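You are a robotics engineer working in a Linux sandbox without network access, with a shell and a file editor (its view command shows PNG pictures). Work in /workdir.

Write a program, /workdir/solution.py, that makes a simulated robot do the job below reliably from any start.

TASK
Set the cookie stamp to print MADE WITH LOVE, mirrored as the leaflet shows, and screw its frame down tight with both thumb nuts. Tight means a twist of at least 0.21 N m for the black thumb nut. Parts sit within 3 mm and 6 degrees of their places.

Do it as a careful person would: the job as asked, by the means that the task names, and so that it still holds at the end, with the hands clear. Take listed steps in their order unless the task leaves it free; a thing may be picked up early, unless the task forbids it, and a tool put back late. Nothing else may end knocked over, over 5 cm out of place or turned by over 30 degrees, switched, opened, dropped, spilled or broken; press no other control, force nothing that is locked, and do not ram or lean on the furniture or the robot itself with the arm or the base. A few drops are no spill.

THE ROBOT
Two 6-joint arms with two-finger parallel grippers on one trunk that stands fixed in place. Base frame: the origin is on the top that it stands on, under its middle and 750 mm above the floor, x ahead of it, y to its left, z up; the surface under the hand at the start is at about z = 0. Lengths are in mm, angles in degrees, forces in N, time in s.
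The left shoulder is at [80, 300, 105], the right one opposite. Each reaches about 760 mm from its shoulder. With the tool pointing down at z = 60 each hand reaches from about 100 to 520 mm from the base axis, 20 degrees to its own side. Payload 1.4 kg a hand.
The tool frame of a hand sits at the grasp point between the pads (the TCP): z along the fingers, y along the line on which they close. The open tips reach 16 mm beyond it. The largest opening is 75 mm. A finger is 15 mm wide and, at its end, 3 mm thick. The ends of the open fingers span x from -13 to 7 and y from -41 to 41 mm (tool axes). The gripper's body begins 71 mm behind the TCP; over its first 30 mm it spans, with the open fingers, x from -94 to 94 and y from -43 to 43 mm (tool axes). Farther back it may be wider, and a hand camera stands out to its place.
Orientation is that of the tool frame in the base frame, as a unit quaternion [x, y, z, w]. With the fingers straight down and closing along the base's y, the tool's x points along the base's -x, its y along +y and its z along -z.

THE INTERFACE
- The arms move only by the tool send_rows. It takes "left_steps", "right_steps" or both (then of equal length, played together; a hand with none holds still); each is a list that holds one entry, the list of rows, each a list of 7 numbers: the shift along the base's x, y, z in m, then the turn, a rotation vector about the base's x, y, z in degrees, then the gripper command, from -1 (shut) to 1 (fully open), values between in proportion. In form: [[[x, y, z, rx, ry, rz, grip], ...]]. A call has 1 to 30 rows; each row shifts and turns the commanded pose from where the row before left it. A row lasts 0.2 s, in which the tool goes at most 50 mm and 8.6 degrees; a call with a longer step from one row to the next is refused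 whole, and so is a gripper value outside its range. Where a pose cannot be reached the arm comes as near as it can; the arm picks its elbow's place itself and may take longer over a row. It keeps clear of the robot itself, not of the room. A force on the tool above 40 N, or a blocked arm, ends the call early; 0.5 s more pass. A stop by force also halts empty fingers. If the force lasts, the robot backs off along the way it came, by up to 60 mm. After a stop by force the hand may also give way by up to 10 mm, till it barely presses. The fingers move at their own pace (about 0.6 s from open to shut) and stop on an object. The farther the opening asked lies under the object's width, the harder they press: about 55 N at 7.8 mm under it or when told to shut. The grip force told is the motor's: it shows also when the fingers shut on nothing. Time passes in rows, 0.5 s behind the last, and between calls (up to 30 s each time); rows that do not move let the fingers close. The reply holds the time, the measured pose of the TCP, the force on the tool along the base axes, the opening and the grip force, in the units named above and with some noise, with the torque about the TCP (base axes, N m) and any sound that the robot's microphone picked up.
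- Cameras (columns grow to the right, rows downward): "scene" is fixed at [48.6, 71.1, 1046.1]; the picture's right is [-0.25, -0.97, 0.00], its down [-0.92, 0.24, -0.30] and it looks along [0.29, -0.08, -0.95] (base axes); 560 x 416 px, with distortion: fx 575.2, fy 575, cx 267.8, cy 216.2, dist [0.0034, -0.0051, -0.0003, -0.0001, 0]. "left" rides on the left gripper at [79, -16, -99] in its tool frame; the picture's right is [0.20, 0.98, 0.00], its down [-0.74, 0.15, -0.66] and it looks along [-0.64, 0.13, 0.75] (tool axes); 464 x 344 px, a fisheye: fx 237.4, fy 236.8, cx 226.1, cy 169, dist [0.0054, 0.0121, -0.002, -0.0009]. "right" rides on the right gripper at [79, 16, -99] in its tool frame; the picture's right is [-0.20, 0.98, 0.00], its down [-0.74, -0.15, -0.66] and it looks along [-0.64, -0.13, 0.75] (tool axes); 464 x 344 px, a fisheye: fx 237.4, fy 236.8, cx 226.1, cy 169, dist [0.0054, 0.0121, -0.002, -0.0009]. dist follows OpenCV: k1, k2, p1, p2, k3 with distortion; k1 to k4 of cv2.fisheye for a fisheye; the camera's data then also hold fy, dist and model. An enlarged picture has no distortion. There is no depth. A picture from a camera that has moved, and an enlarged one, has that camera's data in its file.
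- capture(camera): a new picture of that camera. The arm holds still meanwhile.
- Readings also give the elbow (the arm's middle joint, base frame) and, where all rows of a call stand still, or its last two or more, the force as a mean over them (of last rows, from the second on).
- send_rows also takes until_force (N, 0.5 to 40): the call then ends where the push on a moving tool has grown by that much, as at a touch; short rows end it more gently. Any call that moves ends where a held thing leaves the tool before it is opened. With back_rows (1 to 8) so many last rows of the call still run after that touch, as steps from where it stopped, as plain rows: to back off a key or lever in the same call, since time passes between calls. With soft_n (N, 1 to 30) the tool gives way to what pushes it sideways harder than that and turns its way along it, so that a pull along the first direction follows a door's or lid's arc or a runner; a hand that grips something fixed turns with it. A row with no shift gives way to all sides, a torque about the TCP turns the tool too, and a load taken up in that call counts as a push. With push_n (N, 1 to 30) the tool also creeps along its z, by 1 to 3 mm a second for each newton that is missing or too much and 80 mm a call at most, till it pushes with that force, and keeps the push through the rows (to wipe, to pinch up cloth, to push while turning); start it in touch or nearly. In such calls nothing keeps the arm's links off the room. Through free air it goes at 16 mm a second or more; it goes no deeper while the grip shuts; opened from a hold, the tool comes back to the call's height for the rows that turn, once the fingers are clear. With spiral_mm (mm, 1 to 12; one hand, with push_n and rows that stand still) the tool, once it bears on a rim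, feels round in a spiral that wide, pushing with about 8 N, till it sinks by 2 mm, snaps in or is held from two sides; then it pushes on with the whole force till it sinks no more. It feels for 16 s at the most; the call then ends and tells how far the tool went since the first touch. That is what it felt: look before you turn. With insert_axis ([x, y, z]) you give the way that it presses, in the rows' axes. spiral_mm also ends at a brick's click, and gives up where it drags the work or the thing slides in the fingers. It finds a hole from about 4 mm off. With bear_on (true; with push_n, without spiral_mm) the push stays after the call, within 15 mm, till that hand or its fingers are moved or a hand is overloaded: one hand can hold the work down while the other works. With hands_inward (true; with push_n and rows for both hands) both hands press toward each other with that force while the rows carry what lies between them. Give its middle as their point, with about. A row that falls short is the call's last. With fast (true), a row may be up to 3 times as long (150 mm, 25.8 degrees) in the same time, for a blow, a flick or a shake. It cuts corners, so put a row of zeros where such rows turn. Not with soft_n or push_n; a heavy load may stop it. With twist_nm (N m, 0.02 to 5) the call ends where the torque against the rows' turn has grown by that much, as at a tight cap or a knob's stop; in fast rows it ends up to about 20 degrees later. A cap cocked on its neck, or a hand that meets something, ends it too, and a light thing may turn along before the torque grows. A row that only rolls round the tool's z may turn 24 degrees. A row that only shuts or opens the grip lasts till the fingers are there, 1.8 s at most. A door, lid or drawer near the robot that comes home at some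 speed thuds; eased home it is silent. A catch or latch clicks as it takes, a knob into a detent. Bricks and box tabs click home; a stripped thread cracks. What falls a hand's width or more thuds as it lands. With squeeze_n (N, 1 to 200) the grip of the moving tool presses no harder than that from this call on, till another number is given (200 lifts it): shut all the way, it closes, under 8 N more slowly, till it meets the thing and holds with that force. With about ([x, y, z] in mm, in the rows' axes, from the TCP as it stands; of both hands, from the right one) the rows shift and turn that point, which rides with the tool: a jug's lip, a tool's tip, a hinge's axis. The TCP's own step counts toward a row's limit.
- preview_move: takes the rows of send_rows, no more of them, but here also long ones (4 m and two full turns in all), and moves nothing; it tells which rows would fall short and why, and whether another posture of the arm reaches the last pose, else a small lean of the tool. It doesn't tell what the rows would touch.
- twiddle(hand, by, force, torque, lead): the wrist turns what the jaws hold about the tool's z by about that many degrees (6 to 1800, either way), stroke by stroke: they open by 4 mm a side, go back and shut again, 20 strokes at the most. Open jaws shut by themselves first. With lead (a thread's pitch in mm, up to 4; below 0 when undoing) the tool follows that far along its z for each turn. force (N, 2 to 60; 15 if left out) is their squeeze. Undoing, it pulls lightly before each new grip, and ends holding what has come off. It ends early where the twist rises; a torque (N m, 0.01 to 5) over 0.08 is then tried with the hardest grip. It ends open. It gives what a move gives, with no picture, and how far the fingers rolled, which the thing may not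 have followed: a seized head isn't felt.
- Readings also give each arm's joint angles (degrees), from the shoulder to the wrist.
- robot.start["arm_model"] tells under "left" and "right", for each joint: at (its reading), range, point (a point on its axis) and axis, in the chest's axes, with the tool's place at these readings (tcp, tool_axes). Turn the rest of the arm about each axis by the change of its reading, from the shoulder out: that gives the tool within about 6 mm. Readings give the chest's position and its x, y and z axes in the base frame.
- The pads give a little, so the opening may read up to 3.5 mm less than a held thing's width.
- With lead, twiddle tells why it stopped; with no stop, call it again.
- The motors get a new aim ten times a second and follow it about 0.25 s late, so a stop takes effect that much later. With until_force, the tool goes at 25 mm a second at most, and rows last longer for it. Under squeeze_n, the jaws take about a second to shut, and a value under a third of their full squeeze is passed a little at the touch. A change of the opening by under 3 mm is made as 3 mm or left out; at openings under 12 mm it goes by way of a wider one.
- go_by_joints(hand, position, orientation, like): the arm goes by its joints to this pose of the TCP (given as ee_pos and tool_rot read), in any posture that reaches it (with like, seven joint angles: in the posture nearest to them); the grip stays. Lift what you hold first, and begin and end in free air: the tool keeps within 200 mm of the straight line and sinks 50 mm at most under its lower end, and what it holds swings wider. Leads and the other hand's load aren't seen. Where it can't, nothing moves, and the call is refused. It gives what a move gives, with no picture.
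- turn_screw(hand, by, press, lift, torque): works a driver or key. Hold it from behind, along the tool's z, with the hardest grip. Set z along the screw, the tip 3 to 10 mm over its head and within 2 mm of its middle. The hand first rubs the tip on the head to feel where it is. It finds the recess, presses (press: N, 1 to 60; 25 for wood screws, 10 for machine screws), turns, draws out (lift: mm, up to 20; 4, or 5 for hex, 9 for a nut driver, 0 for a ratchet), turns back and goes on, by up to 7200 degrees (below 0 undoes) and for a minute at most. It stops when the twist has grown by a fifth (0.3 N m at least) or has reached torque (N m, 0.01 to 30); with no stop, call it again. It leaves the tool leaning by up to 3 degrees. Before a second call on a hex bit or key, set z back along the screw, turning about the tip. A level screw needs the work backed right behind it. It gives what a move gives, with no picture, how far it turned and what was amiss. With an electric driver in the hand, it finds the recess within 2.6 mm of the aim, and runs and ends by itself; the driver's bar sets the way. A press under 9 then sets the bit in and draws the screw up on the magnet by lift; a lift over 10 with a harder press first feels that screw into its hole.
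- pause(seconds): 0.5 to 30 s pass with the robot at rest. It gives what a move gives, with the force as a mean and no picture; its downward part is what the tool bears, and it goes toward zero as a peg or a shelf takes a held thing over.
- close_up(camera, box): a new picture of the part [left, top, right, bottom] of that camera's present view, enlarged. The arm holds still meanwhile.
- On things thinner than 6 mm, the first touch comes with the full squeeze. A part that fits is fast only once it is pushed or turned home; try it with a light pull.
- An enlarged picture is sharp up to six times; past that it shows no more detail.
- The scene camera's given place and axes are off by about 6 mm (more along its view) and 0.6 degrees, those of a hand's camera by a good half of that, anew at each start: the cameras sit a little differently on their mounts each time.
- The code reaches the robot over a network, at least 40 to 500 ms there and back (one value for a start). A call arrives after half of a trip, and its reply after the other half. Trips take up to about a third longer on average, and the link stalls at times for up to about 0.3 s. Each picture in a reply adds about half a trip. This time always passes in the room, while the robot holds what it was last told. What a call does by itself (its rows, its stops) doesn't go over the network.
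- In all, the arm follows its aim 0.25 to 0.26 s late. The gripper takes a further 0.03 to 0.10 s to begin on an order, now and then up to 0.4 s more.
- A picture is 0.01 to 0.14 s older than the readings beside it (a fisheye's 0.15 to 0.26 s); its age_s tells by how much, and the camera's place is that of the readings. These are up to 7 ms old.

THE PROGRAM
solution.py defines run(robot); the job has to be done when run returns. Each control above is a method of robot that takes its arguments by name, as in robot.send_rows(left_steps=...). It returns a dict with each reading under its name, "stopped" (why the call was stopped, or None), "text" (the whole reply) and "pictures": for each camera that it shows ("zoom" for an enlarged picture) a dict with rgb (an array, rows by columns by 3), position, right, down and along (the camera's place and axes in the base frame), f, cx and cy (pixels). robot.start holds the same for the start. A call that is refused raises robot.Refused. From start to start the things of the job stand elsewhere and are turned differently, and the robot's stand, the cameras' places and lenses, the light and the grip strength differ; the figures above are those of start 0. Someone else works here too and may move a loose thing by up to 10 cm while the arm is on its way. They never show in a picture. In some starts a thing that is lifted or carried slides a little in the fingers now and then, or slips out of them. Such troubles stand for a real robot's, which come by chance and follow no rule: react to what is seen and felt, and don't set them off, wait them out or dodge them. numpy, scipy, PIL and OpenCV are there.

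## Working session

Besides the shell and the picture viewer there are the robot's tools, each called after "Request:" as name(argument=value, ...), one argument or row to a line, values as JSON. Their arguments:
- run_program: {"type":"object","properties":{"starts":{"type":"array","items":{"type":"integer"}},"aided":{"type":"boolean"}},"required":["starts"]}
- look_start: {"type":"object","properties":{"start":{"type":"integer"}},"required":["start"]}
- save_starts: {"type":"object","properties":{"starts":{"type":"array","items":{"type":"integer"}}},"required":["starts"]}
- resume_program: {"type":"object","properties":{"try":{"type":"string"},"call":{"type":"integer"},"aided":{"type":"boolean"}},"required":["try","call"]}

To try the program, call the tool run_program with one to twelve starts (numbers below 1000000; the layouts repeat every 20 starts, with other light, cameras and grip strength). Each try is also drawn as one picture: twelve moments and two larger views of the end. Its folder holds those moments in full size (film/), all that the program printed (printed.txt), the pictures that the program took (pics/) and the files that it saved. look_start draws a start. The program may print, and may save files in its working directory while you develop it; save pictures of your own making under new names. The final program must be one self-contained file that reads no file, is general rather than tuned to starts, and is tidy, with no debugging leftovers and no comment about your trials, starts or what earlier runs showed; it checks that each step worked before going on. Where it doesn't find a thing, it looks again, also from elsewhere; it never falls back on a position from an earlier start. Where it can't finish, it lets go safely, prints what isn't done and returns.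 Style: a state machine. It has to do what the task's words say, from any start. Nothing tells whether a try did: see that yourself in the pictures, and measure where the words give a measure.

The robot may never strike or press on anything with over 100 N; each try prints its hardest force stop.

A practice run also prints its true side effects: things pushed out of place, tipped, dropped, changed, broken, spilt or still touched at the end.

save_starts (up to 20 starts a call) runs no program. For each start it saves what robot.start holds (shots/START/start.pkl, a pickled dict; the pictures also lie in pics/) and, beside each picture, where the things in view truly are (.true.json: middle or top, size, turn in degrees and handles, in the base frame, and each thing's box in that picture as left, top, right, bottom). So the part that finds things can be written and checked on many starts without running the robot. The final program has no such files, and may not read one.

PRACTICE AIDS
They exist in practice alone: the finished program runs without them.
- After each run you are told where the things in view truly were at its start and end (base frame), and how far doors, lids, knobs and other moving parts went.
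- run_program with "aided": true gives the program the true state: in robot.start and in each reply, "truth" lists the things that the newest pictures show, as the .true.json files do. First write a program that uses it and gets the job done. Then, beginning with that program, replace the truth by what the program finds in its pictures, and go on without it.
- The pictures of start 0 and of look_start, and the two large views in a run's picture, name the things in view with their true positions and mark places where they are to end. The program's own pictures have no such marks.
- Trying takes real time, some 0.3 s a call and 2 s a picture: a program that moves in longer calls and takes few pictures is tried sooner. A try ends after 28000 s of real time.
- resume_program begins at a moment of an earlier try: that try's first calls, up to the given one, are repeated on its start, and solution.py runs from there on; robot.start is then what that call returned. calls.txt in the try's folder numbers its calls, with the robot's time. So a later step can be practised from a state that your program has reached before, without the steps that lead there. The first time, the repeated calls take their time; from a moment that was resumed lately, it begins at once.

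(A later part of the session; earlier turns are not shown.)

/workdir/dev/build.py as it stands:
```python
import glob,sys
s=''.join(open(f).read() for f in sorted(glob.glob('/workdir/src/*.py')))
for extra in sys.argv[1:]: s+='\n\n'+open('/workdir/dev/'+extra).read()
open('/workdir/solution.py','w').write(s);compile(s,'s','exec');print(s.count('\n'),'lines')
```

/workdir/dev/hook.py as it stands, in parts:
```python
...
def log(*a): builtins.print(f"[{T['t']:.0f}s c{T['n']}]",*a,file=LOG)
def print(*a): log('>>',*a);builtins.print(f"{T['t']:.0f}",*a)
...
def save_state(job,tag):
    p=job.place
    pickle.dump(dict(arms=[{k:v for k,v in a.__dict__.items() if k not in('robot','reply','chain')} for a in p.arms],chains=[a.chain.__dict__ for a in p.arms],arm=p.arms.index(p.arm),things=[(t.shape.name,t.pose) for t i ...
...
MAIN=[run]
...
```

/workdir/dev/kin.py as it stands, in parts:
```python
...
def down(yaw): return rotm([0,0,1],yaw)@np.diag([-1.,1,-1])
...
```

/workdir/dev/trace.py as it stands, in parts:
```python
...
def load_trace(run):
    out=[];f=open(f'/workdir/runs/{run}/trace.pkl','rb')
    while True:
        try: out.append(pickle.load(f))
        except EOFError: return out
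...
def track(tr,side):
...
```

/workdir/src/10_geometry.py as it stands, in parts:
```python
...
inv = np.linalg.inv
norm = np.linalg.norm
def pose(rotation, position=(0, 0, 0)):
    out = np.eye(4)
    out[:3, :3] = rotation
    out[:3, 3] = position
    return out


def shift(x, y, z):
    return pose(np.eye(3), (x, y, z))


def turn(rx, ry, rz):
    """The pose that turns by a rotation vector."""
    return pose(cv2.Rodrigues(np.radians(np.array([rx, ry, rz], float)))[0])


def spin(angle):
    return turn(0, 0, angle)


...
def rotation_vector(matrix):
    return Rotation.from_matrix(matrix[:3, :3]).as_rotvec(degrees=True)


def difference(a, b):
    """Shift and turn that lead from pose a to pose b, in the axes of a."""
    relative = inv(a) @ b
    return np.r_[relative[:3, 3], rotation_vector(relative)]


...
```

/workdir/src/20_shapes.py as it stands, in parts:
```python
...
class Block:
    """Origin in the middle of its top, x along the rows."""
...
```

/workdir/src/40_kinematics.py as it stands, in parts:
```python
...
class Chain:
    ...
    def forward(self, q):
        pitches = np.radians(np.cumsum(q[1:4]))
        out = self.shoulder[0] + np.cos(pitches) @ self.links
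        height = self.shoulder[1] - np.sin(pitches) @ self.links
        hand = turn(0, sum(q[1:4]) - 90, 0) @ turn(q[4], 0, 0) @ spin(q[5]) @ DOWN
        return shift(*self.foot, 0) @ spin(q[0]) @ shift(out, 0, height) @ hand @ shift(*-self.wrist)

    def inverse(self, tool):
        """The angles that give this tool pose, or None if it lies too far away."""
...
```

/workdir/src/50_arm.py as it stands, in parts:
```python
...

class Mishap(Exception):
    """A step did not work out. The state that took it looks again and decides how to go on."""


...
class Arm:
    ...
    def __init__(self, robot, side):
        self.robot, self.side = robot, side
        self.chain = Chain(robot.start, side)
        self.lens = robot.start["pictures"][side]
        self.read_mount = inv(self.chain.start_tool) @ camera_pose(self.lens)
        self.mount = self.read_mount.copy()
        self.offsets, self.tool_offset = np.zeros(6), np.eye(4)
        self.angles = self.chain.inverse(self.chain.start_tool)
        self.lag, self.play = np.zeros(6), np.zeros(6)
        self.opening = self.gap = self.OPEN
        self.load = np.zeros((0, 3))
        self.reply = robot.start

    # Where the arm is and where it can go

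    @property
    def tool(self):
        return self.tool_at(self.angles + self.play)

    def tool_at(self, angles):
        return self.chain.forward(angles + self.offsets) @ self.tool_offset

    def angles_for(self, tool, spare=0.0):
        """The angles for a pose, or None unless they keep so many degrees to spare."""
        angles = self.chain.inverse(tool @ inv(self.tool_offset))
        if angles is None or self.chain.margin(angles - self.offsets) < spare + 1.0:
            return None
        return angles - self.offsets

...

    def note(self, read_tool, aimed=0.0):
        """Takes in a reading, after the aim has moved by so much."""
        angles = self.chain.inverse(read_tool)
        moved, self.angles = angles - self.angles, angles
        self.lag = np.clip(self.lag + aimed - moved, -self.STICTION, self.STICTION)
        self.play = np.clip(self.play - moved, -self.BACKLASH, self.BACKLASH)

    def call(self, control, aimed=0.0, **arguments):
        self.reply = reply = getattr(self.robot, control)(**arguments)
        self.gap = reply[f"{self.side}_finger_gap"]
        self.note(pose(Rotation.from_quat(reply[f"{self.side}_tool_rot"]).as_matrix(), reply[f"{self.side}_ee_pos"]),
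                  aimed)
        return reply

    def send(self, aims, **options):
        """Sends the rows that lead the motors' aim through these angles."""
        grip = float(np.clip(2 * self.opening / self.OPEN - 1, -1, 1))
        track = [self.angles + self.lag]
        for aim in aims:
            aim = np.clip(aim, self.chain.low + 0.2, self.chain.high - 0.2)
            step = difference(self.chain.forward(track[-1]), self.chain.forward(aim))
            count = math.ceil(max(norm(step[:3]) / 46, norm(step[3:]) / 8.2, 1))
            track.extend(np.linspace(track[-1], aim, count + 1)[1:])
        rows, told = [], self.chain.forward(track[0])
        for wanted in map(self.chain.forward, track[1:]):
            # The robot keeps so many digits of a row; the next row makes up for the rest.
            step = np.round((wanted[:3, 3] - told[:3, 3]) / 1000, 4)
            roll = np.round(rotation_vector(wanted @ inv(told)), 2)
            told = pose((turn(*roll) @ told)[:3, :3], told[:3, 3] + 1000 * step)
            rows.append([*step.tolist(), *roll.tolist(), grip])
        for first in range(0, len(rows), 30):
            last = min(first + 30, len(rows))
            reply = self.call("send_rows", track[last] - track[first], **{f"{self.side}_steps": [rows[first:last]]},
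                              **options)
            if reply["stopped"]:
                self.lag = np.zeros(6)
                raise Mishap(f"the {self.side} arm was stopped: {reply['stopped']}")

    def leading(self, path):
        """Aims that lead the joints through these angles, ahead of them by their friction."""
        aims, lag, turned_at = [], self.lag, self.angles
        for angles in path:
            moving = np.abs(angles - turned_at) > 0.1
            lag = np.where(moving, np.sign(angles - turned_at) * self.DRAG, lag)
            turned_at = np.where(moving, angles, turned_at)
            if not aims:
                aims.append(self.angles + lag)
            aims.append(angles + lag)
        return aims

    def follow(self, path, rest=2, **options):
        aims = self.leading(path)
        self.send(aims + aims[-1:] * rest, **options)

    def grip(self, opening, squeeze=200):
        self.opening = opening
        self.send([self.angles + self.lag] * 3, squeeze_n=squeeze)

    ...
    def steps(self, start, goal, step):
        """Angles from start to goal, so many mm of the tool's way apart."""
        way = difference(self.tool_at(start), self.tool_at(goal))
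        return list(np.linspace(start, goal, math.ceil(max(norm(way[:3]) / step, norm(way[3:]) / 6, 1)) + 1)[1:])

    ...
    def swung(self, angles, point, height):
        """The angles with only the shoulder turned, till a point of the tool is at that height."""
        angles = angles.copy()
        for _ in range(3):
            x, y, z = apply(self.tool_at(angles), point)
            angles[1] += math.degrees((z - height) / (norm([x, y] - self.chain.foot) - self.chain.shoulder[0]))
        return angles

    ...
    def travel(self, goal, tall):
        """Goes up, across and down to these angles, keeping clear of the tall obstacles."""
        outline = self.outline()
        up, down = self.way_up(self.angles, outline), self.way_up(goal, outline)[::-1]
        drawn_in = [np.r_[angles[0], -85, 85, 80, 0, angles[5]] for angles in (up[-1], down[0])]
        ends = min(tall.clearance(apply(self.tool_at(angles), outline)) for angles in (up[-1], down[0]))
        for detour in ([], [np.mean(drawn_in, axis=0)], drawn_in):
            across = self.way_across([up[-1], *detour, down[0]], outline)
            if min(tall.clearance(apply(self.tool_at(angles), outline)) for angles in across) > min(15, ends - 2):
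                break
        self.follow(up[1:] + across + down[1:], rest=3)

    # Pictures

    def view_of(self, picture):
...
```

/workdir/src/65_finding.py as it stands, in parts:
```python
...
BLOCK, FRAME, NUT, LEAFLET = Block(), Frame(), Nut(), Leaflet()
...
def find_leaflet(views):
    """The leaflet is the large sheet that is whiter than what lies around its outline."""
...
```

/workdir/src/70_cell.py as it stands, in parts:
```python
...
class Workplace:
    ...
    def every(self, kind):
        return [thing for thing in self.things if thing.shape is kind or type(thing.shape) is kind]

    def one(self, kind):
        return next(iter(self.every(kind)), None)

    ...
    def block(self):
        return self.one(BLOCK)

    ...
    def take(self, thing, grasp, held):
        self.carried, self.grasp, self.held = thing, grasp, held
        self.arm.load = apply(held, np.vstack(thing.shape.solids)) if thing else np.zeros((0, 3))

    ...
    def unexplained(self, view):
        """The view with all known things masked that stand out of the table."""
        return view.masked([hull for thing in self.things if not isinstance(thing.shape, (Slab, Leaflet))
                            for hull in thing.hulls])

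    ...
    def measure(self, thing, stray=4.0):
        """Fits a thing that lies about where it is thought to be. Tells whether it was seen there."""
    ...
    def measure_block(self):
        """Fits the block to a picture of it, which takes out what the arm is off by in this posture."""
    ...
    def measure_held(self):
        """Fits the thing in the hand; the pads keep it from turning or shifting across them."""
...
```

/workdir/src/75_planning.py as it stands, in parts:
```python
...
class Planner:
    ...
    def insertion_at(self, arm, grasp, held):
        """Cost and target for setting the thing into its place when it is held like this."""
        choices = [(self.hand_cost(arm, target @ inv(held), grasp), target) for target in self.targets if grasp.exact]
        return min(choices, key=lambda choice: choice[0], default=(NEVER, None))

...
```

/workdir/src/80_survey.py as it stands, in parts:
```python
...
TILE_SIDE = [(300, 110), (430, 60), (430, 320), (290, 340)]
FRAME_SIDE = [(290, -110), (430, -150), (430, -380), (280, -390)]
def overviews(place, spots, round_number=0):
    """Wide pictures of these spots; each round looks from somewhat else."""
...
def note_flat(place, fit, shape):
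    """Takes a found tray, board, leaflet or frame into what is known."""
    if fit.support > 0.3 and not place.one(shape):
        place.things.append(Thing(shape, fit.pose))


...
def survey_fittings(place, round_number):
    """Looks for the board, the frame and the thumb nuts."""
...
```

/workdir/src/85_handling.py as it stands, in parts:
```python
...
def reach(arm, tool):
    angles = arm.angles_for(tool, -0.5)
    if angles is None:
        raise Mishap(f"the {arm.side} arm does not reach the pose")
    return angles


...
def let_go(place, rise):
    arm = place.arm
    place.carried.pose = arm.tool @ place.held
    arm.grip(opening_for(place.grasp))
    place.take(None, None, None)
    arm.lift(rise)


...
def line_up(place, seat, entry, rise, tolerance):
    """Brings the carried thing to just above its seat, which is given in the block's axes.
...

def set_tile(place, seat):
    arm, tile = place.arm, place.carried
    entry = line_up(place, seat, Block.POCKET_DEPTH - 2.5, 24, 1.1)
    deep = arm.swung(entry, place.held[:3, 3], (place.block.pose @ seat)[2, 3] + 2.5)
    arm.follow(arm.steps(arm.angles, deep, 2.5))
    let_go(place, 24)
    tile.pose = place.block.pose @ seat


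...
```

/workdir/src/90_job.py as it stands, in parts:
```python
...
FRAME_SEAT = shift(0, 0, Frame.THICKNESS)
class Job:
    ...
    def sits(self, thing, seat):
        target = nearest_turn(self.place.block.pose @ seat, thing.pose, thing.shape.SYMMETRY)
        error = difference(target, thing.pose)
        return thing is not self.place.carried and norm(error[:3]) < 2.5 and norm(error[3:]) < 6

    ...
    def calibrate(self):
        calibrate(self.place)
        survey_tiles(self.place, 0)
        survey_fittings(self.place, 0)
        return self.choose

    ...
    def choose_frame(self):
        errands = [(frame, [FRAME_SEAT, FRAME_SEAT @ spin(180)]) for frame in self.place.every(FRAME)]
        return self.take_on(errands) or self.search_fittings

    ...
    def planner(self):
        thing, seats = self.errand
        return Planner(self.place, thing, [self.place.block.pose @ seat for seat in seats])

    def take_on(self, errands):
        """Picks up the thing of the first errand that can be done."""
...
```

```bash
cd /workdir && cat > dev/t_lag.py <<'EOF'
from trace import *
np.set_printoptions(precision=2)
for run in sys.argv[1:]:
  tr=load_trace(run)
  for side in ('left','right'):
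    ch,o=track(tr,side);rows=[]
    for p,d in zip(o,o[1:]):
        if 'push_n' in d['k'] or d['r']['stopped'] or d['extra']: break
        A=[ch.inverse(C) for C in [p['C']]+d['path']]
        if any(a is None for a in A): continue
        A=np.array(A);q=ch.inverse(d['R'])
        # last monotone run of the aim
        s=np.zeros(6);run_len=np.zeros(6)
        for j in range(6):
            dd=np.diff(A[:,j]);k=[i for i in range(len(dd)) if abs(dd[i])>.05]
            if not k: continue
            s[j]=np.sign(dd[k[-1]]);i=k[-1]
            while i>=0 and dd[i]*s[j]>-.05: run_len[j]+=dd[i]*s[j];i-=1
        rows.append((d['C'],q,s*(run_len>4),d['r']))
    def res(x,raw=False):
        out=[]
        for C,q,s,r in rows:
            C2=pose((turn(*x[3:6])@C)[:3,:3],C[:3,3]+x[:3]);a=ch.inverse(C2)
            e=(a-q-s*x[6:12]) if a is not None else np.zeros(6)
            out.append(np.where(s!=0,e,np.nan))
        out=np.array(out);return out if raw else np.nan_to_num(out).ravel()
    x=least_squares(res,np.zeros(12),loss='soft_l1',f_scale=.2).x
    print(run,side,len(rows),'off',x[:6],'band',x[6:],'sd',np.nanstd(res(x,True),axis=0))
    print('    start C',ch.start_tool[:3,3]+x[:3], 'F0',tr[0][2][side+'_wrist_force'])
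EOF
cd dev && python t_lag.py 013_start1 013_start2 013_start3
```

```text
013_start1 left 39 off [-0.37  0.78 -0.61  0.13  0.08  0.01] band [0.43 0.99 0.94 0.77 0.79 0.68] sd [0.2  0.27 0.28 0.21 0.06 0.32]
    start C [397.83 293.68 117.09] F0 [0.2, 0.0, -0.4]
013_start1 right 3 off [-1.36 -0.99 -3.19 -0.24  0.28 -0.09] band [0.38 1.1  1.34 1.22 0.75 0.7 ] sd [0.01 0.   0.21 0.04 0.07 0.01]
    start C [ 396.14 -294.39  121.61] F0 [0.5, 0.2, -0.2]
013_start2 left 49 off [-0.65  0.35 -0.74  0.08  0.1  -0.01] band [0.4  0.89 0.87 0.6  0.57 0.63] sd [0.15 0.29 0.19 0.25 0.24 0.34]
    start C [396.65 294.45 117.16] F0 [-0.1, -0.1, -0.5]
013_start2 right 17 off [-1.1  -0.62 -1.38 -0.12  0.23  0.06] band [0.37 1.01 1.05 0.67 0.81 0.5 ] sd [0.17 0.33 0.25 0.19 0.31 0.21]
    start C [ 396.1  -294.82  123.62] F0 [-0.4, 1.1, 0.4]
013_start3 left 39 off [-0.83  0.62 -1.19  0.18  0.19  0.04] band [0.26 0.94 0.93 0.71 0.65 0.62] sd [0.14 0.28 0.26 0.24 0.2  0.22]
    start C [396.57 294.72 116.01] F0 [0.3, -1.2, 0.1]
013_start3 right 30 off [-0.49 -0.33 -0.45 -0.14  0.05  0.05] band [0.26 0.68 0.89 0.77 0.68 0.6 ] sd [0.19 0.27 0.18 0.28 0.27 0.4 ]
    start C [ 398.11 -294.93  124.25] F0 [0.2, 0.9, -0.6]
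```

```bash
cd /workdir && grep -rhoE "\[?'?[^']*(would meet|out of reach|reach)[^']*" runs/01[23]*/log.txt | grep -v 'joints allow' | grep -v Traceback | sort | uniq -c | sort -rn | head -5 | cut -c1-330
python - <<'EOF'
p='src/50_arm.py';s=open(p).read()
old=s[s.index("    def note(self, read_tool"):s.index("    def leading(self, path):")]
new='''    def call(self, control, **arguments):
        self.reply = reply = getattr(self.robot, control)(**arguments)
        self.gap = reply[f"{self.side}_finger_gap"]
        read = pose(Rotation.from_quat(reply[f"{self.side}_tool_rot"]).as_matrix(), reply[f"{self.side}_ee_pos"])
        angles = self.chain.inverse(read)
        self.play = np.clip(self.play + self.angles - angles, -self.BACKLASH, self.BACKLASH)
        self.angles = angles
        if reply["stopped"]:
            self.told, self.doubt = read, 1.0
        return reply

    def send(self, aims, **options):
        """Sends the rows that lead the motors' aim through these angles."""
        grip = float(np.clip(2 * self.opening / self.OPEN - 1, -1, 1))
        track = [self.aim]
        for aim in aims:
            aim = np.clip(aim, self.chain.low + 0.2, self.chain.high - 0.2)
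            step = difference(self.chain.forward(track[-1]), self.chain.forward(aim))
            count = math.ceil(max(norm(step[:3]) / 46, norm(step[3:]) / 8.2, 1))
            track.extend(np.linspace(track[-1], aim, count + 1)[1:])
        for first in range(1, len(track), 30):
            rows = [[*self.row_to(self.chain.forward(aim)), grip] for aim in track[first:first + 30]]
            reply = self.call("send_rows", **{f"{self.side}_steps": [rows]}, **options)
            if reply["stopped"]:
                raise Mishap(f"the {self.side} arm was stopped: {reply['stopped']}")

    def row_to(self, wanted):
        """Moves the commanded pose on by a row, with just the digits that the robot keeps."""
        step = np.round((wanted[:3, 3] - self.told[:3, 3]) / 1000, 4)
        roll = np.round(rotation_vector(wanted @ inv(self.told)), 2)
        self.told = pose((turn(*roll) @ self.told)[:3, :3], self.told[:3, 3] + 1000 * step)
        return step.tolist() + roll.tolist()

'''
s=s.replace(old,new)
s=s.replace("        self.lag, self.play = np.zeros(6), np.zeros(6)\n","        self.told, self.doubt = self.chain.start_tool, 1.0  # the commanded pose, and how unsure it is\n        self.play = np.zeros(6)\n")
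s=s.replace('''    def tool_at(self, angles):''','''    @property
    def aim(self):
        angles = self.chain.inverse(self.told)
        return self.angles if angles is None else angles

    def tool_at(self, angles):''')
s=s.replace("aims, lag, turned_at = [], self.lag, self.angles","aims, lag, turned_at = [], np.clip(self.aim - self.angles, -self.DRAG, self.DRAG), self.angles")
s=s.replace("self.send([self.angles + self.lag] * 3, squeeze_n=squeeze)","self.send([self.aim] * 3, squeeze_n=squeeze)")
s=s.replace('''        self.lag = np.zeros(6)

    # Long moves''','''        self.doubt += 0.05
        trust = self.doubt / (self.doubt + 1) * LEARN
        self.told = self.chain.forward(goal + trust * (self.angles - goal))
        self.doubt *= 1 - trust

    # Long moves''')
s=s.replace('''        self.follow(up[1:] + across + down[1:], rest=3)
''','''        self.follow(up[1:] + across + down[1:], rest=3)
        if norm(difference(self.told, self.chain.forward(self.angles))[:3]) > 18:  # the robot has cut a row short
            self.told, self.doubt = self.chain.forward(self.angles), 20.0
''')
s=s.replace("class Mishap(Exception):","LEARN = 1\n\n\nclass Mishap(Exception):")
open(p,'w').write(s)

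p='src/85_handling.py';s=open(p).read()
old=s[s.index("def set_tile"):]
new='''def sink(place, seat, entry, rise, depth):
    """Lines the carried thing up and lowers it till it is so many mm above its seat, or less."""
    arm = place.arm
    for _ in range(4):
        entering = line_up(place, seat, entry, rise, 1.1)
        floor = (place.block.pose @ seat)[2, 3]
        arm.follow(arm.steps(arm.angles, arm.swung(entering, place.held[:3, 3], floor + depth - 5), 2.5))
        if (arm.tool @ place.held)[2, 3] < floor + depth:
            return
    raise Mishap(f"the {place.carried.shape.name} does not go in")


def set_tile(place, seat):
    tile = place.carried
    sink(place, seat, Block.POCKET_DEPTH - 1.5, 24, 4.5)
    place.arm.send([place.arm.angles])
    let_go(place, 24)
    tile.pose = place.block.pose @ seat


def set_frame(place, seat):
    arm, frame = place.arm, place.carried
    sink(place, seat, Block.STUD_HEIGHT - 1, 20, 10)
    arm.follow(arm.steps(arm.angles, reach(arm, place.block.pose @ seat @ inv(place.held)), 2))
    let_go(place, 30)
    frame.pose = place.block.pose @ seat
'''
s=s.replace(old,new)
open(p,'w').write(s)
EOF
cat > dev/x4.py <<'EOF'
LEARN=0
def txt(r): return [l for l in r['text'].split('\n') if not l.startswith(('left_','right_','time','chest')) and 'joints allow' not in l]
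def x4(robot):
    job=Job(robot);p=job.place
    calibrate(p)
    views=overviews(p,TILE_SIDE[:2]+FRAME_SIDE[1:2]);note_flat(p,find_leaflet([p.unexplained(v) for v in views]),LEAFLET)
    survey_fittings(p,0)
    save_state(job,T['n']);log('STATE',T['n'])
    for k in range(3):
        if p.one(FRAME) and job.sits(p.one(FRAME),FRAME_SEAT): break
        try: job.choose_frame()()
        except Mishap as e: log('MISHAP',e)
    save_state(job,T['n']);log('STATE',T['n'])
    seats=[shift(x,0,17)@spin(a) for x in(-92,92) for a in range(0,360,30)]
    job.take_on([(n,seats) for n in p.every(NUT)])
    arm=p.arm;pl=job.planner();nut=p.carried
    cost,target=pl.insertion_at(arm,p.grasp,p.held);seat=inv(p.block.pose)@target
    save_state(job,T['n']);log('STATE held',T['n'],cost)
    e=line_up(p,seat,14,8,0.8)
    where=lambda P:difference(p.block.pose@seat,P)
    arm.follow(arm.steps(arm.angles,arm.swung(e,p.held[:3,3],(p.block.pose@seat)[2,3]+8),2))
    log('down',where(arm.tool@p.held),arm.reply[arm.side+'_wrist_force'])
    p.measure_held();p.measure_block();log('seen',where(nut.pose))
    for by in (360,720,1800,1800,1800):
        t0=T['t'];r=arm.call('twiddle',hand=arm.side,by=by,force=15,torque=0.35,lead=1.0)
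        log('twiddle',txt(r),r['time']-t0,'tool',where(arm.tool@p.held),r[arm.side+'_wrist_force'],r[arm.side+'_ft_torque'],arm.gap)
        try:
            if p.carried: nut.pose=arm.tool@p.held;held=p.held;p.take(None,None,None);p.held=held
            p.measure_block();log('   nut',p.measure(nut,2),where(nut.pose))
        except Mishap as e: log(e)
MAIN[0]=x4
EOF
python dev/build.py hook.py x4.py
```

```text
      2 [28s c18]   call send_rows None ["right hand out of reach, approached as far as the arm can: row 1 (row 1: the arm would meet the robot
      2 [24s c12]   call send_rows None ["right hand out of reach, approached as far as the arm can: row 15 (row 15: the arm would meet the robot
      1 [31s c22]   call send_rows None ["right hand out of reach, approached as far as the arm can: row 4 (row 4: the arm would meet the robot
      1 [30s c20]   call send_rows None ["right hand out of reach, approached as far as the arm can: row 1 (row 1: the arm would meet the robot
      1 [29s c20]   call send_rows None ["right hand out of reach, approached as far as the arm can: row 1 (row 1: the arm would meet the robot
1886 lines
```

Request:
run_program(
  starts=[0,2,3],
)

```text
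start 0: the program crashed; ended at 270 s after 134 calls; force stops 0; side effects: st board is still touched; st nut0 is still touched; picture: runs/014_start0/film.png
truly, at the start (base frame, mm): cookie stamp block middle [303.0, -115.0, 22.0], turned -80.0 degrees; letter m tile middle [292.0, 234.0, 16.0], turned 45.0 degrees; letter a tile middle [402.0, 35.0, 12.0], turned -114.0 degrees; letter d tile middle [380.0, 302.0, 16.0], turned 39.0 degrees; letter e tile middle [243.0, 278.0, 12.0], turned -104.0 degrees; letter m tile middle [356.0, 181.0, 16.0], turned 70.0 degrees; letter i tile middle [471.0, 60.0, 8.0], turned -96.0 degrees; letter t tile middle [280.0, 291.0, 16.0], turned -119.0 degrees; letter h tile middle [243.0, 154.0, 12.0], turned 169.0 degrees; letter l tile middle [410.0, 165.0, 16.0], turned -123.0 degrees; letter o tile middle [271.0, 190.0, 16.0], turned 89.0 degrees; letter v tile middle [339.0, 137.0, 16.0], turned 129.0 degrees; letter e tile middle [447.0, 263.0, 12.0], turned -88.0 degrees; fluted stamp frame middle [382.0, -365.0, 21.0], turned -90.0 degrees; black thumb nut middle [273.0, -378.0, 18.0], turned 142.0 degrees; black thumb nut middle [265.0, -436.0, 18.0], turned -105.0 degrees
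truly, at the end (base frame, mm): cookie stamp block middle [303.0, -115.0, 22.0], turned -80.0 degrees; letter m tile middle [292.0, 234.0, 16.0], turned 45.0 degrees; letter a tile middle [402.0, 35.0, 12.0], turned -114.0 degrees; letter d tile middle [380.0, 302.0, 16.0], turned 39.0 degrees; letter e tile middle [243.0, 278.0, 12.0], turned -104.0 degrees; letter m tile middle [356.0, 181.0, 16.0], turned 70.0 degrees; letter i tile middle [471.0, 60.0, 8.0], turned -96.0 degrees; letter t tile middle [280.0, 291.0, 16.0], turned -119.0 degrees; letter h tile middle [243.0, 154.0, 12.0], turned 169.0 degrees; letter l tile middle [410.0, 165.0, 16.0], turned -123.0 degrees; letter o tile middle [271.0, 190.0, 16.0], turned 89.0 degrees; letter v tile middle [339.0, 137.0, 16.0], turned 129.0 degrees; letter e tile middle [447.0, 263.0, 12.0], turned -88.0 degrees; fluted stamp frame middle [298.0, -117.0, 53.0], turned -80.0 degrees; black thumb nut middle [269.0, -382.0, 22.0], turned 142.0 degrees; black thumb nut middle [265.0, -436.0, 18.0], turned -105.0 degrees
Traceback (most recent call last):
  File "solution.py", line 1851, in run
    try: MAIN[0](Tap(robot))
         ~~~~~~~^^^^^^^^^^^^
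  File "solution.py", line 1870, in x4
    job.take_on([(n,seats) for n in p.every(NUT)])
    ~~~~~~~~~~~^^^^^^^^^^^^^^^^^^^^^^^^^^^^^^^^^^^
  File "solution.py", line 1729, in take_on
    pick_up(self.place, arm, self.errand[0], grasp)
    ~~~~~~~^^^^^^^^^^^^^^^^^^^^^^^^^^^^^^^^^^^^^^^^
  File "solution.py", line 1558, in pick_up
    raise Mishap(f"the fingers closed to {arm.gap} mm on the {thing.shape.name}")
<run_path>.Mishap: the fingers closed to 14.8 mm on the thumb nut

start 2: the program crashed; ended at 337 s after 169 calls; force stops 0; side effects: st nut0 is still touched; picture: runs/014_start2/film.png
truly, at the start (base frame, mm): cookie stamp block middle [265.0, 29.0, 22.0], turned 6.0 degrees; letter m tile middle [243.0, 249.0, 12.0], turned -16.0 degrees; letter a tile middle [279.0, 297.0, 16.0], turned -24.0 degrees; letter d tile middle [297.0, 376.0, 16.0], turned 146.0 degrees; letter e tile middle [351.0, 132.0, 12.0], turned 143.0 degrees; letter m tile middle [371.0, 435.0, 12.0], turned 107.0 degrees; letter i tile middle [405.0, 134.0, 12.0], turned -63.0 degrees; letter t tile middle [448.0, 233.0, 12.0], turned 49.0 degrees; letter h tile middle [446.0, 175.0, 12.0], turned -70.0 degrees; letter l tile middle [351.0, 228.0, 16.0], turned -76.0 degrees; letter o tile middle [302.0, 236.0, 16.0], turned 26.0 degrees; letter v tile middle [283.0, 127.0, 12.0], turned -88.0 degrees; letter e tile middle [265.0, 435.0, 12.0], turned 131.0 degrees; fluted stamp frame middle [376.0, -269.0, 21.0], turned -94.0 degrees; black thumb nut middle [244.0, -275.0, 18.0], turned -118.0 degrees; black thumb nut middle [280.0, -175.0, 18.0], turned 34.0 degrees
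truly, at the end (base frame, mm): cookie stamp block middle [265.0, 29.0, 22.0], turned 6.0 degrees; letter m tile middle [243.0, 249.0, 12.0], turned -16.0 degrees; letter a tile middle [279.0, 297.0, 16.0], turned -24.0 degrees; letter d tile middle [297.0, 376.0, 16.0], turned 146.0 degrees; letter e tile middle [351.0, 132.0, 12.0], turned 143.0 degrees; letter m tile middle [371.0, 435.0, 12.0], turned 107.0 degrees; letter i tile middle [405.0, 134.0, 12.0], turned -63.0 degrees; letter t tile middle [448.0, 233.0, 12.0], turned 49.0 degrees; letter h tile middle [446.0, 175.0, 12.0], turned -70.0 degrees; letter l tile middle [351.0, 228.0, 16.0], turned -76.0 degrees; letter o tile middle [302.0, 236.0, 16.0], turned 26.0 degrees; letter v tile middle [283.0, 127.0, 12.0], turned -88.0 degrees; letter e tile middle [265.0, 435.0, 12.0], turned 131.0 degrees; fluted stamp frame middle [348.0, -368.0, 21.0], turned -118.0 degrees; black thumb nut middle [172.0, 23.0, 52.0], turned -145.0 degrees; letter k tile middle [345.0, 383.0, 16.0], turned 90.0 degrees
Traceback (most recent call last):
  File "solution.py", line 1851, in run
    try: MAIN[0](Tap(robot))
         ~~~~~~~^^^^^^^^^^^^
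  File "solution.py", line 1874, in x4
    e=line_up(p,seat,14,8,0.8)
  File "solution.py", line 1792, in w
    r=f(*a,**k);after(r,*a,**k);return r
  File "solution.py", line 1614, in line_up
    raise Mishap(f"the {place.carried.shape.name} could not be lined up")
<run_path>.Mishap: the thumb nut could not be lined up

start 3: the program ran to its end; ended at 457 s after 140 calls; force stops 0; side effects: st frame is still touched; st nut0 is still touched; picture: runs/014_start3/film.png
truly, at the start (base frame, mm): cookie stamp block middle [256.0, -96.0, 22.0], turned -177.0 degrees; letter m tile middle [445.0, 222.0, 16.0], turned 44.0 degrees; letter a tile middle [442.0, 186.0, 16.0], turned 11.0 degrees; letter d tile middle [330.0, 148.0, 16.0], turned 54.0 degrees; letter e tile middle [258.0, 166.0, 16.0], turned -133.0 degrees; letter m tile middle [420.0, 136.0, 16.0], turned -26.0 degrees; letter i tile middle [265.0, 326.0, 12.0], turned 140.0 degrees; letter t tile middle [318.0, 209.0, 16.0], turned -40.0 degrees; letter h tile middle [426.0, 271.0, 16.0], turned 84.0 degrees; letter l tile middle [249.0, 271.0, 16.0], turned 160.0 degrees; letter o tile middle [360.0, 197.0, 16.0], turned 165.0 degrees; letter v tile middle [242.0, 39.0, 12.0], turned 84.0 degrees; letter e tile middle [247.0, 181.0, 16.0], turned 49.0 degrees; fluted stamp frame middle [379.0, -353.0, 21.0], turned -87.0 degrees; black thumb nut middle [301.0, -424.0, 18.0], turned 92.0 degrees; black thumb nut middle [272.0, -264.0, 18.0], turned -179.0 degrees
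truly, at the end (base frame, mm): cookie stamp block middle [256.0, -97.0, 22.0], turned -177.0 degrees; letter m tile middle [445.0, 222.0, 16.0], turned 44.0 degrees; letter a tile middle [442.0, 186.0, 16.0], turned 11.0 degrees; letter d tile middle [330.0, 148.0, 16.0], turned 54.0 degrees; letter e tile middle [258.0, 166.0, 16.0], turned -133.0 degrees; letter m tile middle [420.0, 136.0, 16.0], turned -26.0 degrees; letter i tile middle [265.0, 326.0, 12.0], turned 140.0 degrees; letter t tile middle [318.0, 209.0, 16.0], turned -40.0 degrees; letter h tile middle [426.0, 271.0, 16.0], turned 84.0 degrees; letter l tile middle [249.0, 271.0, 16.0], turned 160.0 degrees; letter o tile middle [360.0, 197.0, 16.0], turned 165.0 degrees; letter v tile middle [242.0, 39.0, 12.0], turned 84.0 degrees; letter e tile middle [247.0, 181.0, 16.0], turned 49.0 degrees; fluted stamp frame middle [255.0, -96.0, 39.0], turned 3.0 degrees; black thumb nut middle [348.0, -91.0, 44.0], turned -11.0 degrees; black thumb nut middle [272.0, -264.0, 18.0], turned -179.0 degrees
248 The frame is in its place.
```

```bash
cd /workdir && sed -n '/STATE/,$p' runs/014_start3/log.txt | cut -c1-330 | grep -v '^ *File\|^    ' | head -70
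```

```text
[198s c76] STATE 76
[198s c76] PICK frame [ 389.5 -353.    10.3] 7 right (3, [-0.01, -0.01, -1.0]) cpu 13
[213s c79]     settle right [ 1.  -0.1  1.2 -0.1  0.5  0.1] F [0.8 0.8 0. ]
[213s c80]     fit#33 frame 1.00/555 [ 386.3 -354.3   10.3] yaw -85.4 lean 1.1
[218s c81]     settle right [ 1.   0.7 -0.5 -0.  -0.2  0.4] F [-1.   0.3 -1.2]
[220s c82]     grip (0, 55) 2.5 tool [ 389.5 -404.8   34.3] F [-0.4 -0.2 -0.3]
[222s c84]     fit#34 frame 0.92/539 [ 386.1 -353.2   38.8] yaw -85.8 lean 1.0
[222s c84]     held vs grasp [-1.8  0.2  0.6  0.1 -0.6  0. ]
[232s c86]     settle right [ 0.1  0.3  3.6 -0.3  0.1  0.2] F [-0.1 -0.7 -2.3]
[232s c87]     fit#35 frame 0.88/538 [263.  -94.   61.5] yaw 3.9 lean 0.3
[232s c87]     held vs grasp [-1.7 -0.2  0.7  0.3 -0.4  0.1]
[232s c88]     fit#36 block 0.97/309 [261.3 -96.1  27.3] yaw -175.2 lean 0.6
[238s c89]     settle right [0.3 0.1 1.3 0.1 0.3 0.3] F [-0.4 -0.4 -1. ]
[238s c90]     fit#37 frame 0.84/542 [261.9 -95.7  47.7] yaw 4.4 lean 1.1
[238s c90]     held vs grasp [-1.6 -0.1  0.4  0.5  0.1  0.2]
[238s c91]     fit#38 block 0.98/333 [262.  -96.1  27.3] yaw -175.4 lean 0.3
[238s c91]     lined up [-0.6 -0.  -0.  -0.3 -0.4 -0.2]
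[246s c94]     grip (13,) 13.5 tool [311.4 -94.1  50.9] F [ 1.6  1.8 -0.6]
[248s c96]     fit#39 block 0.94/369 [261.8 -96.4  27.4] yaw -175.4 lean 0.5
[248s c97]     fit#40 frame 0.84/520 [261.4 -97.6  30.7] yaw 4.7 lean 0.5
[248s c97] >> The frame is in its place.
[248s c97]   RESULT frame [-0.6 -1.1  1.3 -0.2  0.2  0.1]
[248s c97] STATE 97
[248s c97] PICK thumb nut [ 311.3 -425.3   25. ] 10 right (24.4, [-0.02, -0.0, -1.0]) cpu 14
[258s c99]     settle right [ 1.8  0.2  0.4 -0.2  0.2  0.3] F [-0.2  1.  -0.2]
[258s c100]     fit#41 thumb nut 0.88/207 [ 310.5 -425.1   22.1] yaw 33.1 lean 4.0
[263s c101]     settle right [ 2.2  0.9  1.4 -0.4  0.2  0.3] F [-0.5  0.6  0.4]
[267s c102]     settle right [ 1.8  0.8  1.2 -0.1  0.1  0.5] F [-1.6  0.1 -0.6]
[271s c103]     settle right [ 1.6  0.5  1.  -0.4  0.3  0.4] F [ 1.  -0.7 -0.2]
[273s c104]     grip (0, 30) 23.6 tool [ 309.2 -425.3   28.7] F [ 0.1 -0.2 -0.8]
[276s c106]     fit#42 thumb nut 0.84/114 [ 308.3 -424.3   50.8] yaw 32.1 lean 4.2
[276s c106]     held vs grasp [-1.1  0.1 -1.6  0.8 -0.3  0.6]
[276s c106] STATE held 106 8.466183537312627
[286s c108]     settle right [-0.4  0.1  0.7 -0.4 -0.1  0. ] F [2.  1.  1.1]
[286s c109]     fit#43 thumb nut 0.91/115 [353.7 -88.9  65.5] yaw 125.4 lean 2.7
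[286s c109]     held vs grasp [-1.1 -0.1 -1.6 -1.1 -1.3 -0.3]
[286s c110]     fit#44 block 0.91/350 [262.5 -96.   26.2] yaw -175.4 lean 0.8
[291s c111]     settle right [ 2.5  2.4 -0.5 -0.6  0.6 -0.1] F [0.4 0.9 0.1]
[291s c112]     fit#45 thumb nut 0.88/116 [354.3 -91.9  61.5] yaw 124.6 lean 0.3
[291s c112]     held vs grasp [-1.2 -0.2 -1.4 -1.1 -1.2 -0.3]
[291s c113]     fit#46 block 0.98/309 [263.3 -97.2  27. ] yaw -175.3 lean 0.9
[296s c114]     settle right [-0.2  1.   1.3 -0.2  0.3 -0.2] F [1.4 1.5 0.6]
[296s c115]     fit#47 thumb nut 0.88/115 [354.8 -90.   60.3] yaw 125.0 lean 0.8
[296s c115]     held vs grasp [-1.2 -0.2 -1.4 -1.1 -1.3 -0.4]
[296s c116]     fit#48 block 0.98/297 [263.8 -96.3  26.6] yaw -175.3 lean 0.7
[300s c117]     settle right [ 0.3  1.7  2.2 -0.5  0.1 -0.3] F [ 0.6  0.3 -0.6]
[300s c118]     fit#49 thumb nut 0.88/115 [354.9 -90.   59.4] yaw 124.9 lean 0.7
[300s c118]     held vs grasp [-1.2 -0.2 -1.4 -1.2 -1.3 -0.3]
[300s c119]     fit#50 block 0.97/297 [263.5 -96.5  26.9] yaw -175.2 lean 0.6
[305s c120]     settle right [ 0.6  1.6  3.  -0.4 -0.  -0.2] F [ 0.2  0.4 -0.4]
[305s c121]     fit#51 thumb nut 0.89/115 [354.9 -90.   58.8] yaw 125.0 lean 0.8
[305s c121]     held vs grasp [-1.2 -0.2 -1.4 -1.2 -1.4 -0.4]
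[305s c122]     fit#52 block 0.98/297 [263.5 -96.3  26.8] yaw -175.4 lean 0.8
[305s c122]     lined up [-0.3  1.1 -0.1  0.   0.1  0.4]
[309s c123] down [-0.3  1.2 12.5  0.4  0.1  0.4] [-1.2, -1.5, 2.4]
[309s c124]     fit#53 thumb nut 0.89/115 [354.6 -90.3  55.7] yaw 125.0 lean 0.7
[309s c124]     held vs grasp [-1.2 -0.2 -1.4 -1.2 -1.3 -0.4]
[309s c125]     fit#54 block 0.97/292 [263.3 -96.5  26.6] yaw -175.4 lean 0.8
[309s c125] seen [-0.3  1.1 12.9  0.2  0.1  0.4]
[343s c126]   call twiddle the arm has no room for the strokes []
[343s c126] twiddle ['fingers rolled: 206.0', 'strokes: 5', 'stopped: the arm has no room for the strokes'] 34.5 tool [  5.1  -0.6  -1.3   4.5   0.7 170.5] [4.1, 2.9, 0.1] [-0.06, -0.01, 0.03] 24.1
[343s c127]     fit#55 block 1.00/281 [262.6 -95.8  26.4] yaw -174.8 lean 0.3
[343s c128]     fit#56 thumb nut 0.47/88 [354.4 -86.5  40.5] yaw -65.1 lean 3.8
[343s c128]    nut False [  5.1  -0.6  -1.3   4.5   0.7 170.5]
[372s c129]   call twiddle the arm has no room for the strokes []
[372s c129] twiddle ['fingers rolled: 3.0', 'strokes: 3', 'stopped: the arm has no room for the strokes'] 28.400000000000034 tool [ -0.6  -0.2  -2.2   3.8   0.3 151.2] [1.8, 1.7, 2.1] [-0.07, 0.02, 0.04] 27.0
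[372s c130]     fit#57 block 0.99/339 [263.3 -95.5  26.9] yaw -175.3 lean 0.4
[372s c131]     fit#58 thumb nut 0.43/115 [355.1 -87.8  39.9] yaw -65.2 lean 4.8
[372s c131]    nut False [  5.1  -0.6  -1.3   4.5   0.7 170.5]
[400s c132]   call twiddle the arm has no room for the strokes []
```

View /workdir/runs/014_start3/film.png

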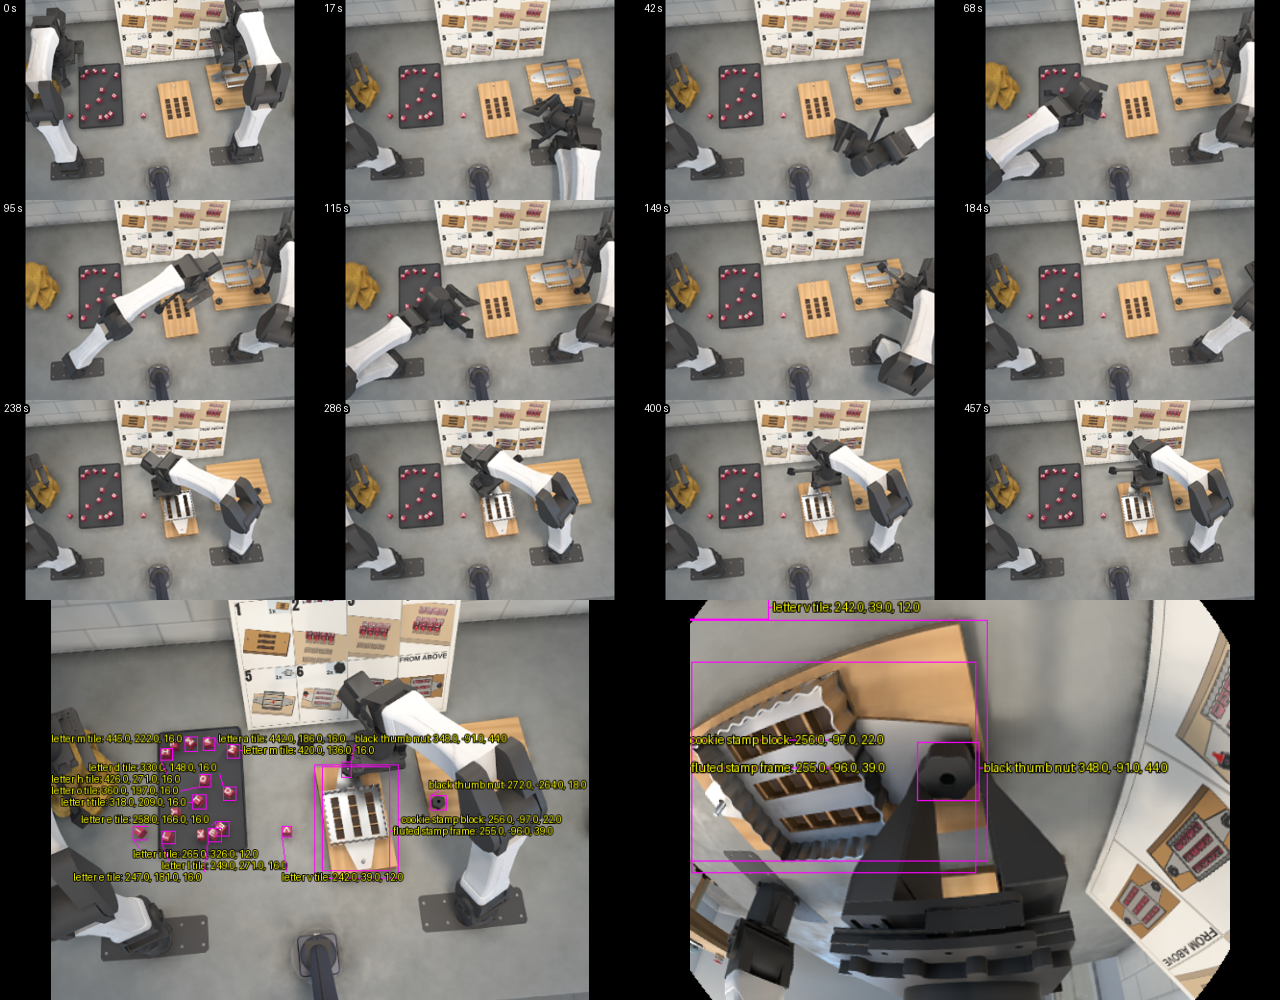

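```bash
cd /workdir && sed -n '/STATE/,/Traceback/p' runs/014_start0/log.txt | cut -c1-150 | grep -v 'held vs' | head -48; echo; sed -n '/STATE/,/Traceback/p' runs/014_start2/log.txt | cut -c1-150 | grep -v 'held vs' | head -44
```

```text
[145s c73] STATE 73
[145s c73] PICK frame [ 393.4 -366.8   13.9] 6 right (3, [-0.01, -0.0, -1.0]) cpu 11
[155s c75]     settle right [ 5.  -1.6  9.6  0.4  1.9  0.5] F [ 0.4 -0.3  0.3]
[155s c76]     fit#31 frame 1.00/533 [ 391.  -366.7   13.9] yaw -90.2 lean 0.6
[159s c77]     settle right [ 5.8 -2.2  5.7  0.6  1.7  0.6] F [-2.2  1.   0.7]
[163s c78]     settle right [ 5.1 -2.4  5.6  0.6  1.8  0.6] F [-2.   0.1  1.1]
[168s c79]     settle right [ 5.5 -2.3  5.6  0.6  1.8  0.6] F [-2.4  0.6  1.8]
[169s c80]     grip (0, 55) 2.5 tool [ 385.8 -420.    31.4] F [ 0.6 -0.1  0.8]
[171s c82]     fit#32 frame 0.98/508 [ 388.2 -367.1   34.8] yaw -91.0 lean 2.1
[179s c84]     settle right [ 5.  -4.2  9.2  0.9  1.5  0.4] F [-0.2  0.7 -1.2]
[179s c85]     fit#33 frame 0.88/508 [ 311.  -120.5   55.1] yaw -80.1 lean 2.4
[179s c86]     fit#34 block 0.97/305 [ 313.8 -114.    29.3] yaw -79.7 lean 0.3
[182s c87]     settle right [ 4.4 -4.6  2.5  0.8  1.4  0.5] F [ 1.6 -0.6  4.5]
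[182s c88]     fit#35 frame 0.69/510 [ 311.2 -119.1   47.5] yaw -80.0 lean 0.7
[182s c89]     fit#36 block 0.99/318 [ 315.2 -114.7   28.3] yaw -79.8 lean 0.0
[186s c90]     settle right [ 4.4 -2.6  2.1 -0.1  1.   0.4] F [-0.1  0.2  3.3]
[186s c91]     fit#37 frame 0.74/508 [ 312.2 -118.    47.9] yaw -80.2 lean 0.4
[186s c92]     fit#38 block 0.99/318 [ 315.2 -114.9   28.5] yaw -79.8 lean 0.2
[190s c93]     settle right [ 3.9 -2.3  1.9  0.2  1.4  0.6] F [1.5 0.4 3.8]
[190s c94]     fit#39 frame 0.72/507 [ 312.6 -117.6   48.1] yaw -80.4 lean 0.6
[190s c95]     fit#40 block 0.98/315 [ 315.5 -115.2   28.5] yaw -79.9 lean 0.2
[193s c96]     settle right [ 4.5 -1.9  1.8  0.   1.   0.5] F [-0.3 -0.1  2.5]
[193s c97]     fit#41 frame 0.70/508 [ 312.5 -117.7   47.8] yaw -80.4 lean 0.5
[193s c98]     fit#42 block 0.98/315 [ 315.8 -115.9   28.3] yaw -79.9 lean 0.0
[197s c99]     settle right [ 5.3 -1.8  1.7  0.2  1.5  0.5] F [ 1.5 -0.2  4.6]
[197s c100]     fit#43 frame 0.69/511 [ 311.7 -118.2   47.7] yaw -80.4 lean 0.5
[197s c101]     fit#44 block 0.99/315 [ 315.1 -114.5   28.3] yaw -80.0 lean 0.1
[201s c102]     settle right [ 3.8 -2.7  1.8  0.1  1.   0.4] F [ 0.5 -0.1  3.4]
[201s c103]     fit#45 frame 0.74/511 [ 312.8 -117.6   47.8] yaw -80.4 lean 0.3
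[201s c104]     fit#46 block 0.99/314 [ 315.6 -115.3   28.3] yaw -79.9 lean 0.1
[204s c105]     settle right [ 4.9 -2.   1.6  0.2  1.1  0.4] F [-1.4 -0.1  3.3]
[204s c106]     fit#47 frame 0.68/509 [ 312.2 -117.9   47.7] yaw -80.4 lean 0.3
[204s c107]     fit#48 block 0.99/315 [ 315.8 -115.2   28.3] yaw -79.9 lean 0.1
[208s c108]     settle right [ 4.4 -2.   1.9  0.1  0.8  0.5] F [1.6 0.2 4.4]
[208s c108] MISHAP the frame could not be lined up
[208s c108] PICK frame [ 312.2 -117.9   47.7] 5 right (3, [-0.01, 0.0, -1.0]) cpu 12
[213s c110]     settle right [ 3.9 -1.4  5.6  0.4  1.5  0.3] F [0.9 1.4 0.9]
[213s c111]     fit#49 frame 0.38/375 [ 330.2 -113.3   72.2] yaw -81.3 lean 3.0
[213s c111] MISHAP the frame is not where it was
[235s c121] overviews # 50
[235s c121]     fit#51 board 0.83/391 [ 357.9 -365.1   -1.2] yaw -90.7 lean 1.0
[244s c123]     fit#52 frame 0.17/426 [ 580.7 -135.6   18.4] yaw -108.1 lean 3.4
[247s c125]     fit#53 frame 0.20/442 [580.2   0.7   6.6] yaw -102.8 lean 4.6
[250s c127]     fit#54 frame 0.23/382 [ 595.7 -165.6   19.5] yaw -6.6 lean 5.3
[250s c127] things block[316, -115, 22] leaflet[605, -75, 114]29 board[356, -367, 5] thumb nu[282, -379, 19] thumb nu[275, -437, 19]
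[250s c127] STATE 127
[250s c127] PICK thumb nut [ 281.6 -378.7   26.2] 8 right (24.4, [0.05, -0.03, -1.0]) cpu 16
[257s c129]     settle right [ 3.  -5.3  8.5  0.6  1.6  0.5] F [-0.2 -0.5 -0.4]

[166s c78] STATE 78
[166s c78] PICK frame [ 377.3 -267.6   10. ] 7 right (3, [-0.01, -0.01, -1.0]) cpu 14
[175s c80]     settle right [2.8 3.2 6.  0.4 1.5 0.4] F [ 1.7 -1.   1.2]
[175s c81]     fit#35 frame 1.00/533 [ 375.2 -268.1   10.5] yaw -93.4 lean 1.1
[179s c82]     settle right [2.9 3.6 5.5 0.7 1.7 0.8] F [0.9 0.1 1.2]
[183s c83]     settle right [2.5 2.7 5.6 0.5 1.2 0.9] F [ 1.1 -0.2  0.8]
[187s c84]     settle right [1.8 2.7 4.7 0.4 1.1 0.9] F [ 0.8  0.5 -0.1]
[189s c85]     grip (0, 55) 2.5 tool [ 370.8 -316.4   29. ] F [ 1.7 -0.2  0. ]
[191s c87]     fit#36 frame 0.88/524 [ 371.4 -265.4   34. ] yaw -94.0 lean 3.2
[200s c89]     settle right [-4.1  2.4 13.6  0.1  1.6  0.6] F [-0.8 -1.  -2.5]
[200s c90]     fit#37 frame 0.90/525 [262.1  35.5  50.9] yaw 5.4 lean 1.2
[200s c91]     fit#38 block 0.89/130 [263.5  29.1  28.8] yaw -173.5 lean 0.3
[204s c92]     settle right [-3.1  1.9  3.1  0.5  1.   0.9] F [0.4 1.6 2.6]
[204s c93]     fit#39 frame 0.89/525 [261.8  32.8  47.6] yaw 5.7 lean 0.8
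[204s c94]     fit#40 block 0.78/304 [262.9  30.6  28.3] yaw -173.7 lean 0.5
[208s c95]     settle right [-0.3  2.6  2.   0.   1.2  0.9] F [-0.8 -1.   1.1]
[208s c96]     fit#41 frame 0.89/528 [260.6  31.5  48.1] yaw 5.4 lean 0.4
[208s c97]     fit#42 block 0.76/313 [264.3  29.8  28.4] yaw -173.2 lean 0.7
[212s c98]     settle right [-1.5  3.   0.9  0.2  0.9  1.4] F [1.1 2.2 3.7]
[212s c99]     fit#43 frame 0.89/528 [261.4  32.2  49. ] yaw 5.4 lean 0.7
[212s c100]     fit#44 block 0.96/316 [264.4  30.2  28.2] yaw -173.8 lean 0.3
[216s c101]     settle right [-0.7  4.   1.5 -0.3  1.4  1.1] F [0.  0.1 2.3]
[216s c102]     fit#45 frame 0.89/524 [260.7  31.6  48.2] yaw 5.2 lean 0.5
[216s c103]     fit#46 block 0.93/314 [264.8  29.7  28.3] yaw -173.7 lean 0.3
[220s c104]     settle right [-1.9  2.9  0.6  0.   0.9  1.2] F [1.1 0.5 2.8]
[220s c105]     fit#47 frame 0.89/524 [262.2  32.6  49. ] yaw 5.1 lean 0.9
[220s c106]     fit#48 block 0.94/312 [263.8  30.3  28.1] yaw -173.6 lean 0.4
[224s c107]     settle right [-0.7  2.4  0.9  0.1  1.2  1.2] F [1.1 0.6 2.2]
[224s c108]     fit#49 frame 0.89/525 [261.6  31.9  48.6] yaw 5.2 lean 0.7
[224s c109]     fit#50 block 0.95/317 [264.7  29.8  28. ] yaw -173.7 lean 0.4
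[228s c110]     settle right [-0.6  3.7  0.4  0.2  0.8  1.1] F [1.3 1.1 2. ]
[228s c111]     fit#51 frame 0.90/525 [261.3  31.4  48.6] yaw 5.2 lean 0.9
[228s c112]     fit#52 block 0.97/317 [264.6  30.3  27.7] yaw -173.7 lean 0.3
[232s c113]     settle right [-2.3  1.4 -1.6  0.5  0.8  1.1] F [2.2 2.2 3.4]
[232s c113] MISHAP the frame could not be lined up
[232s c113] PICK frame [261.3  31.4  48.6] 5 left (3, [0.02, 0.0, -1.0]) cpu 15
[246s c116]     settle left [ 1.3 -0.4  2.7 -0.1  0.4  0.1] F [-0.3  0.8 -0.9]
[246s c117]     fit#53 frame 0.13/460 [266.8  20.8  79.9] yaw -83.9 lean 4.0
[246s c117] MISHAP the frame is not where it was
[261s c127] overviews # 54
[261s c127]     fit#55 board 0.76/284 [ 344.9 -267.9    1.6] yaw -93.2 lean 0.8
[269s c129]     fit#56 frame 0.28/439 [ 506.7 -165.6   23.1] yaw -89.8 lean 3.7
[271s c131]     fit#57 frame 0.33/448 [ 508.1 -141.9   25.5] yaw -89.5 lean 7.9
[274s c133]     fit#58 frame 0.17/475 [ 511.2 -164.2   25.1] yaw -89.9 lean 6.6
```

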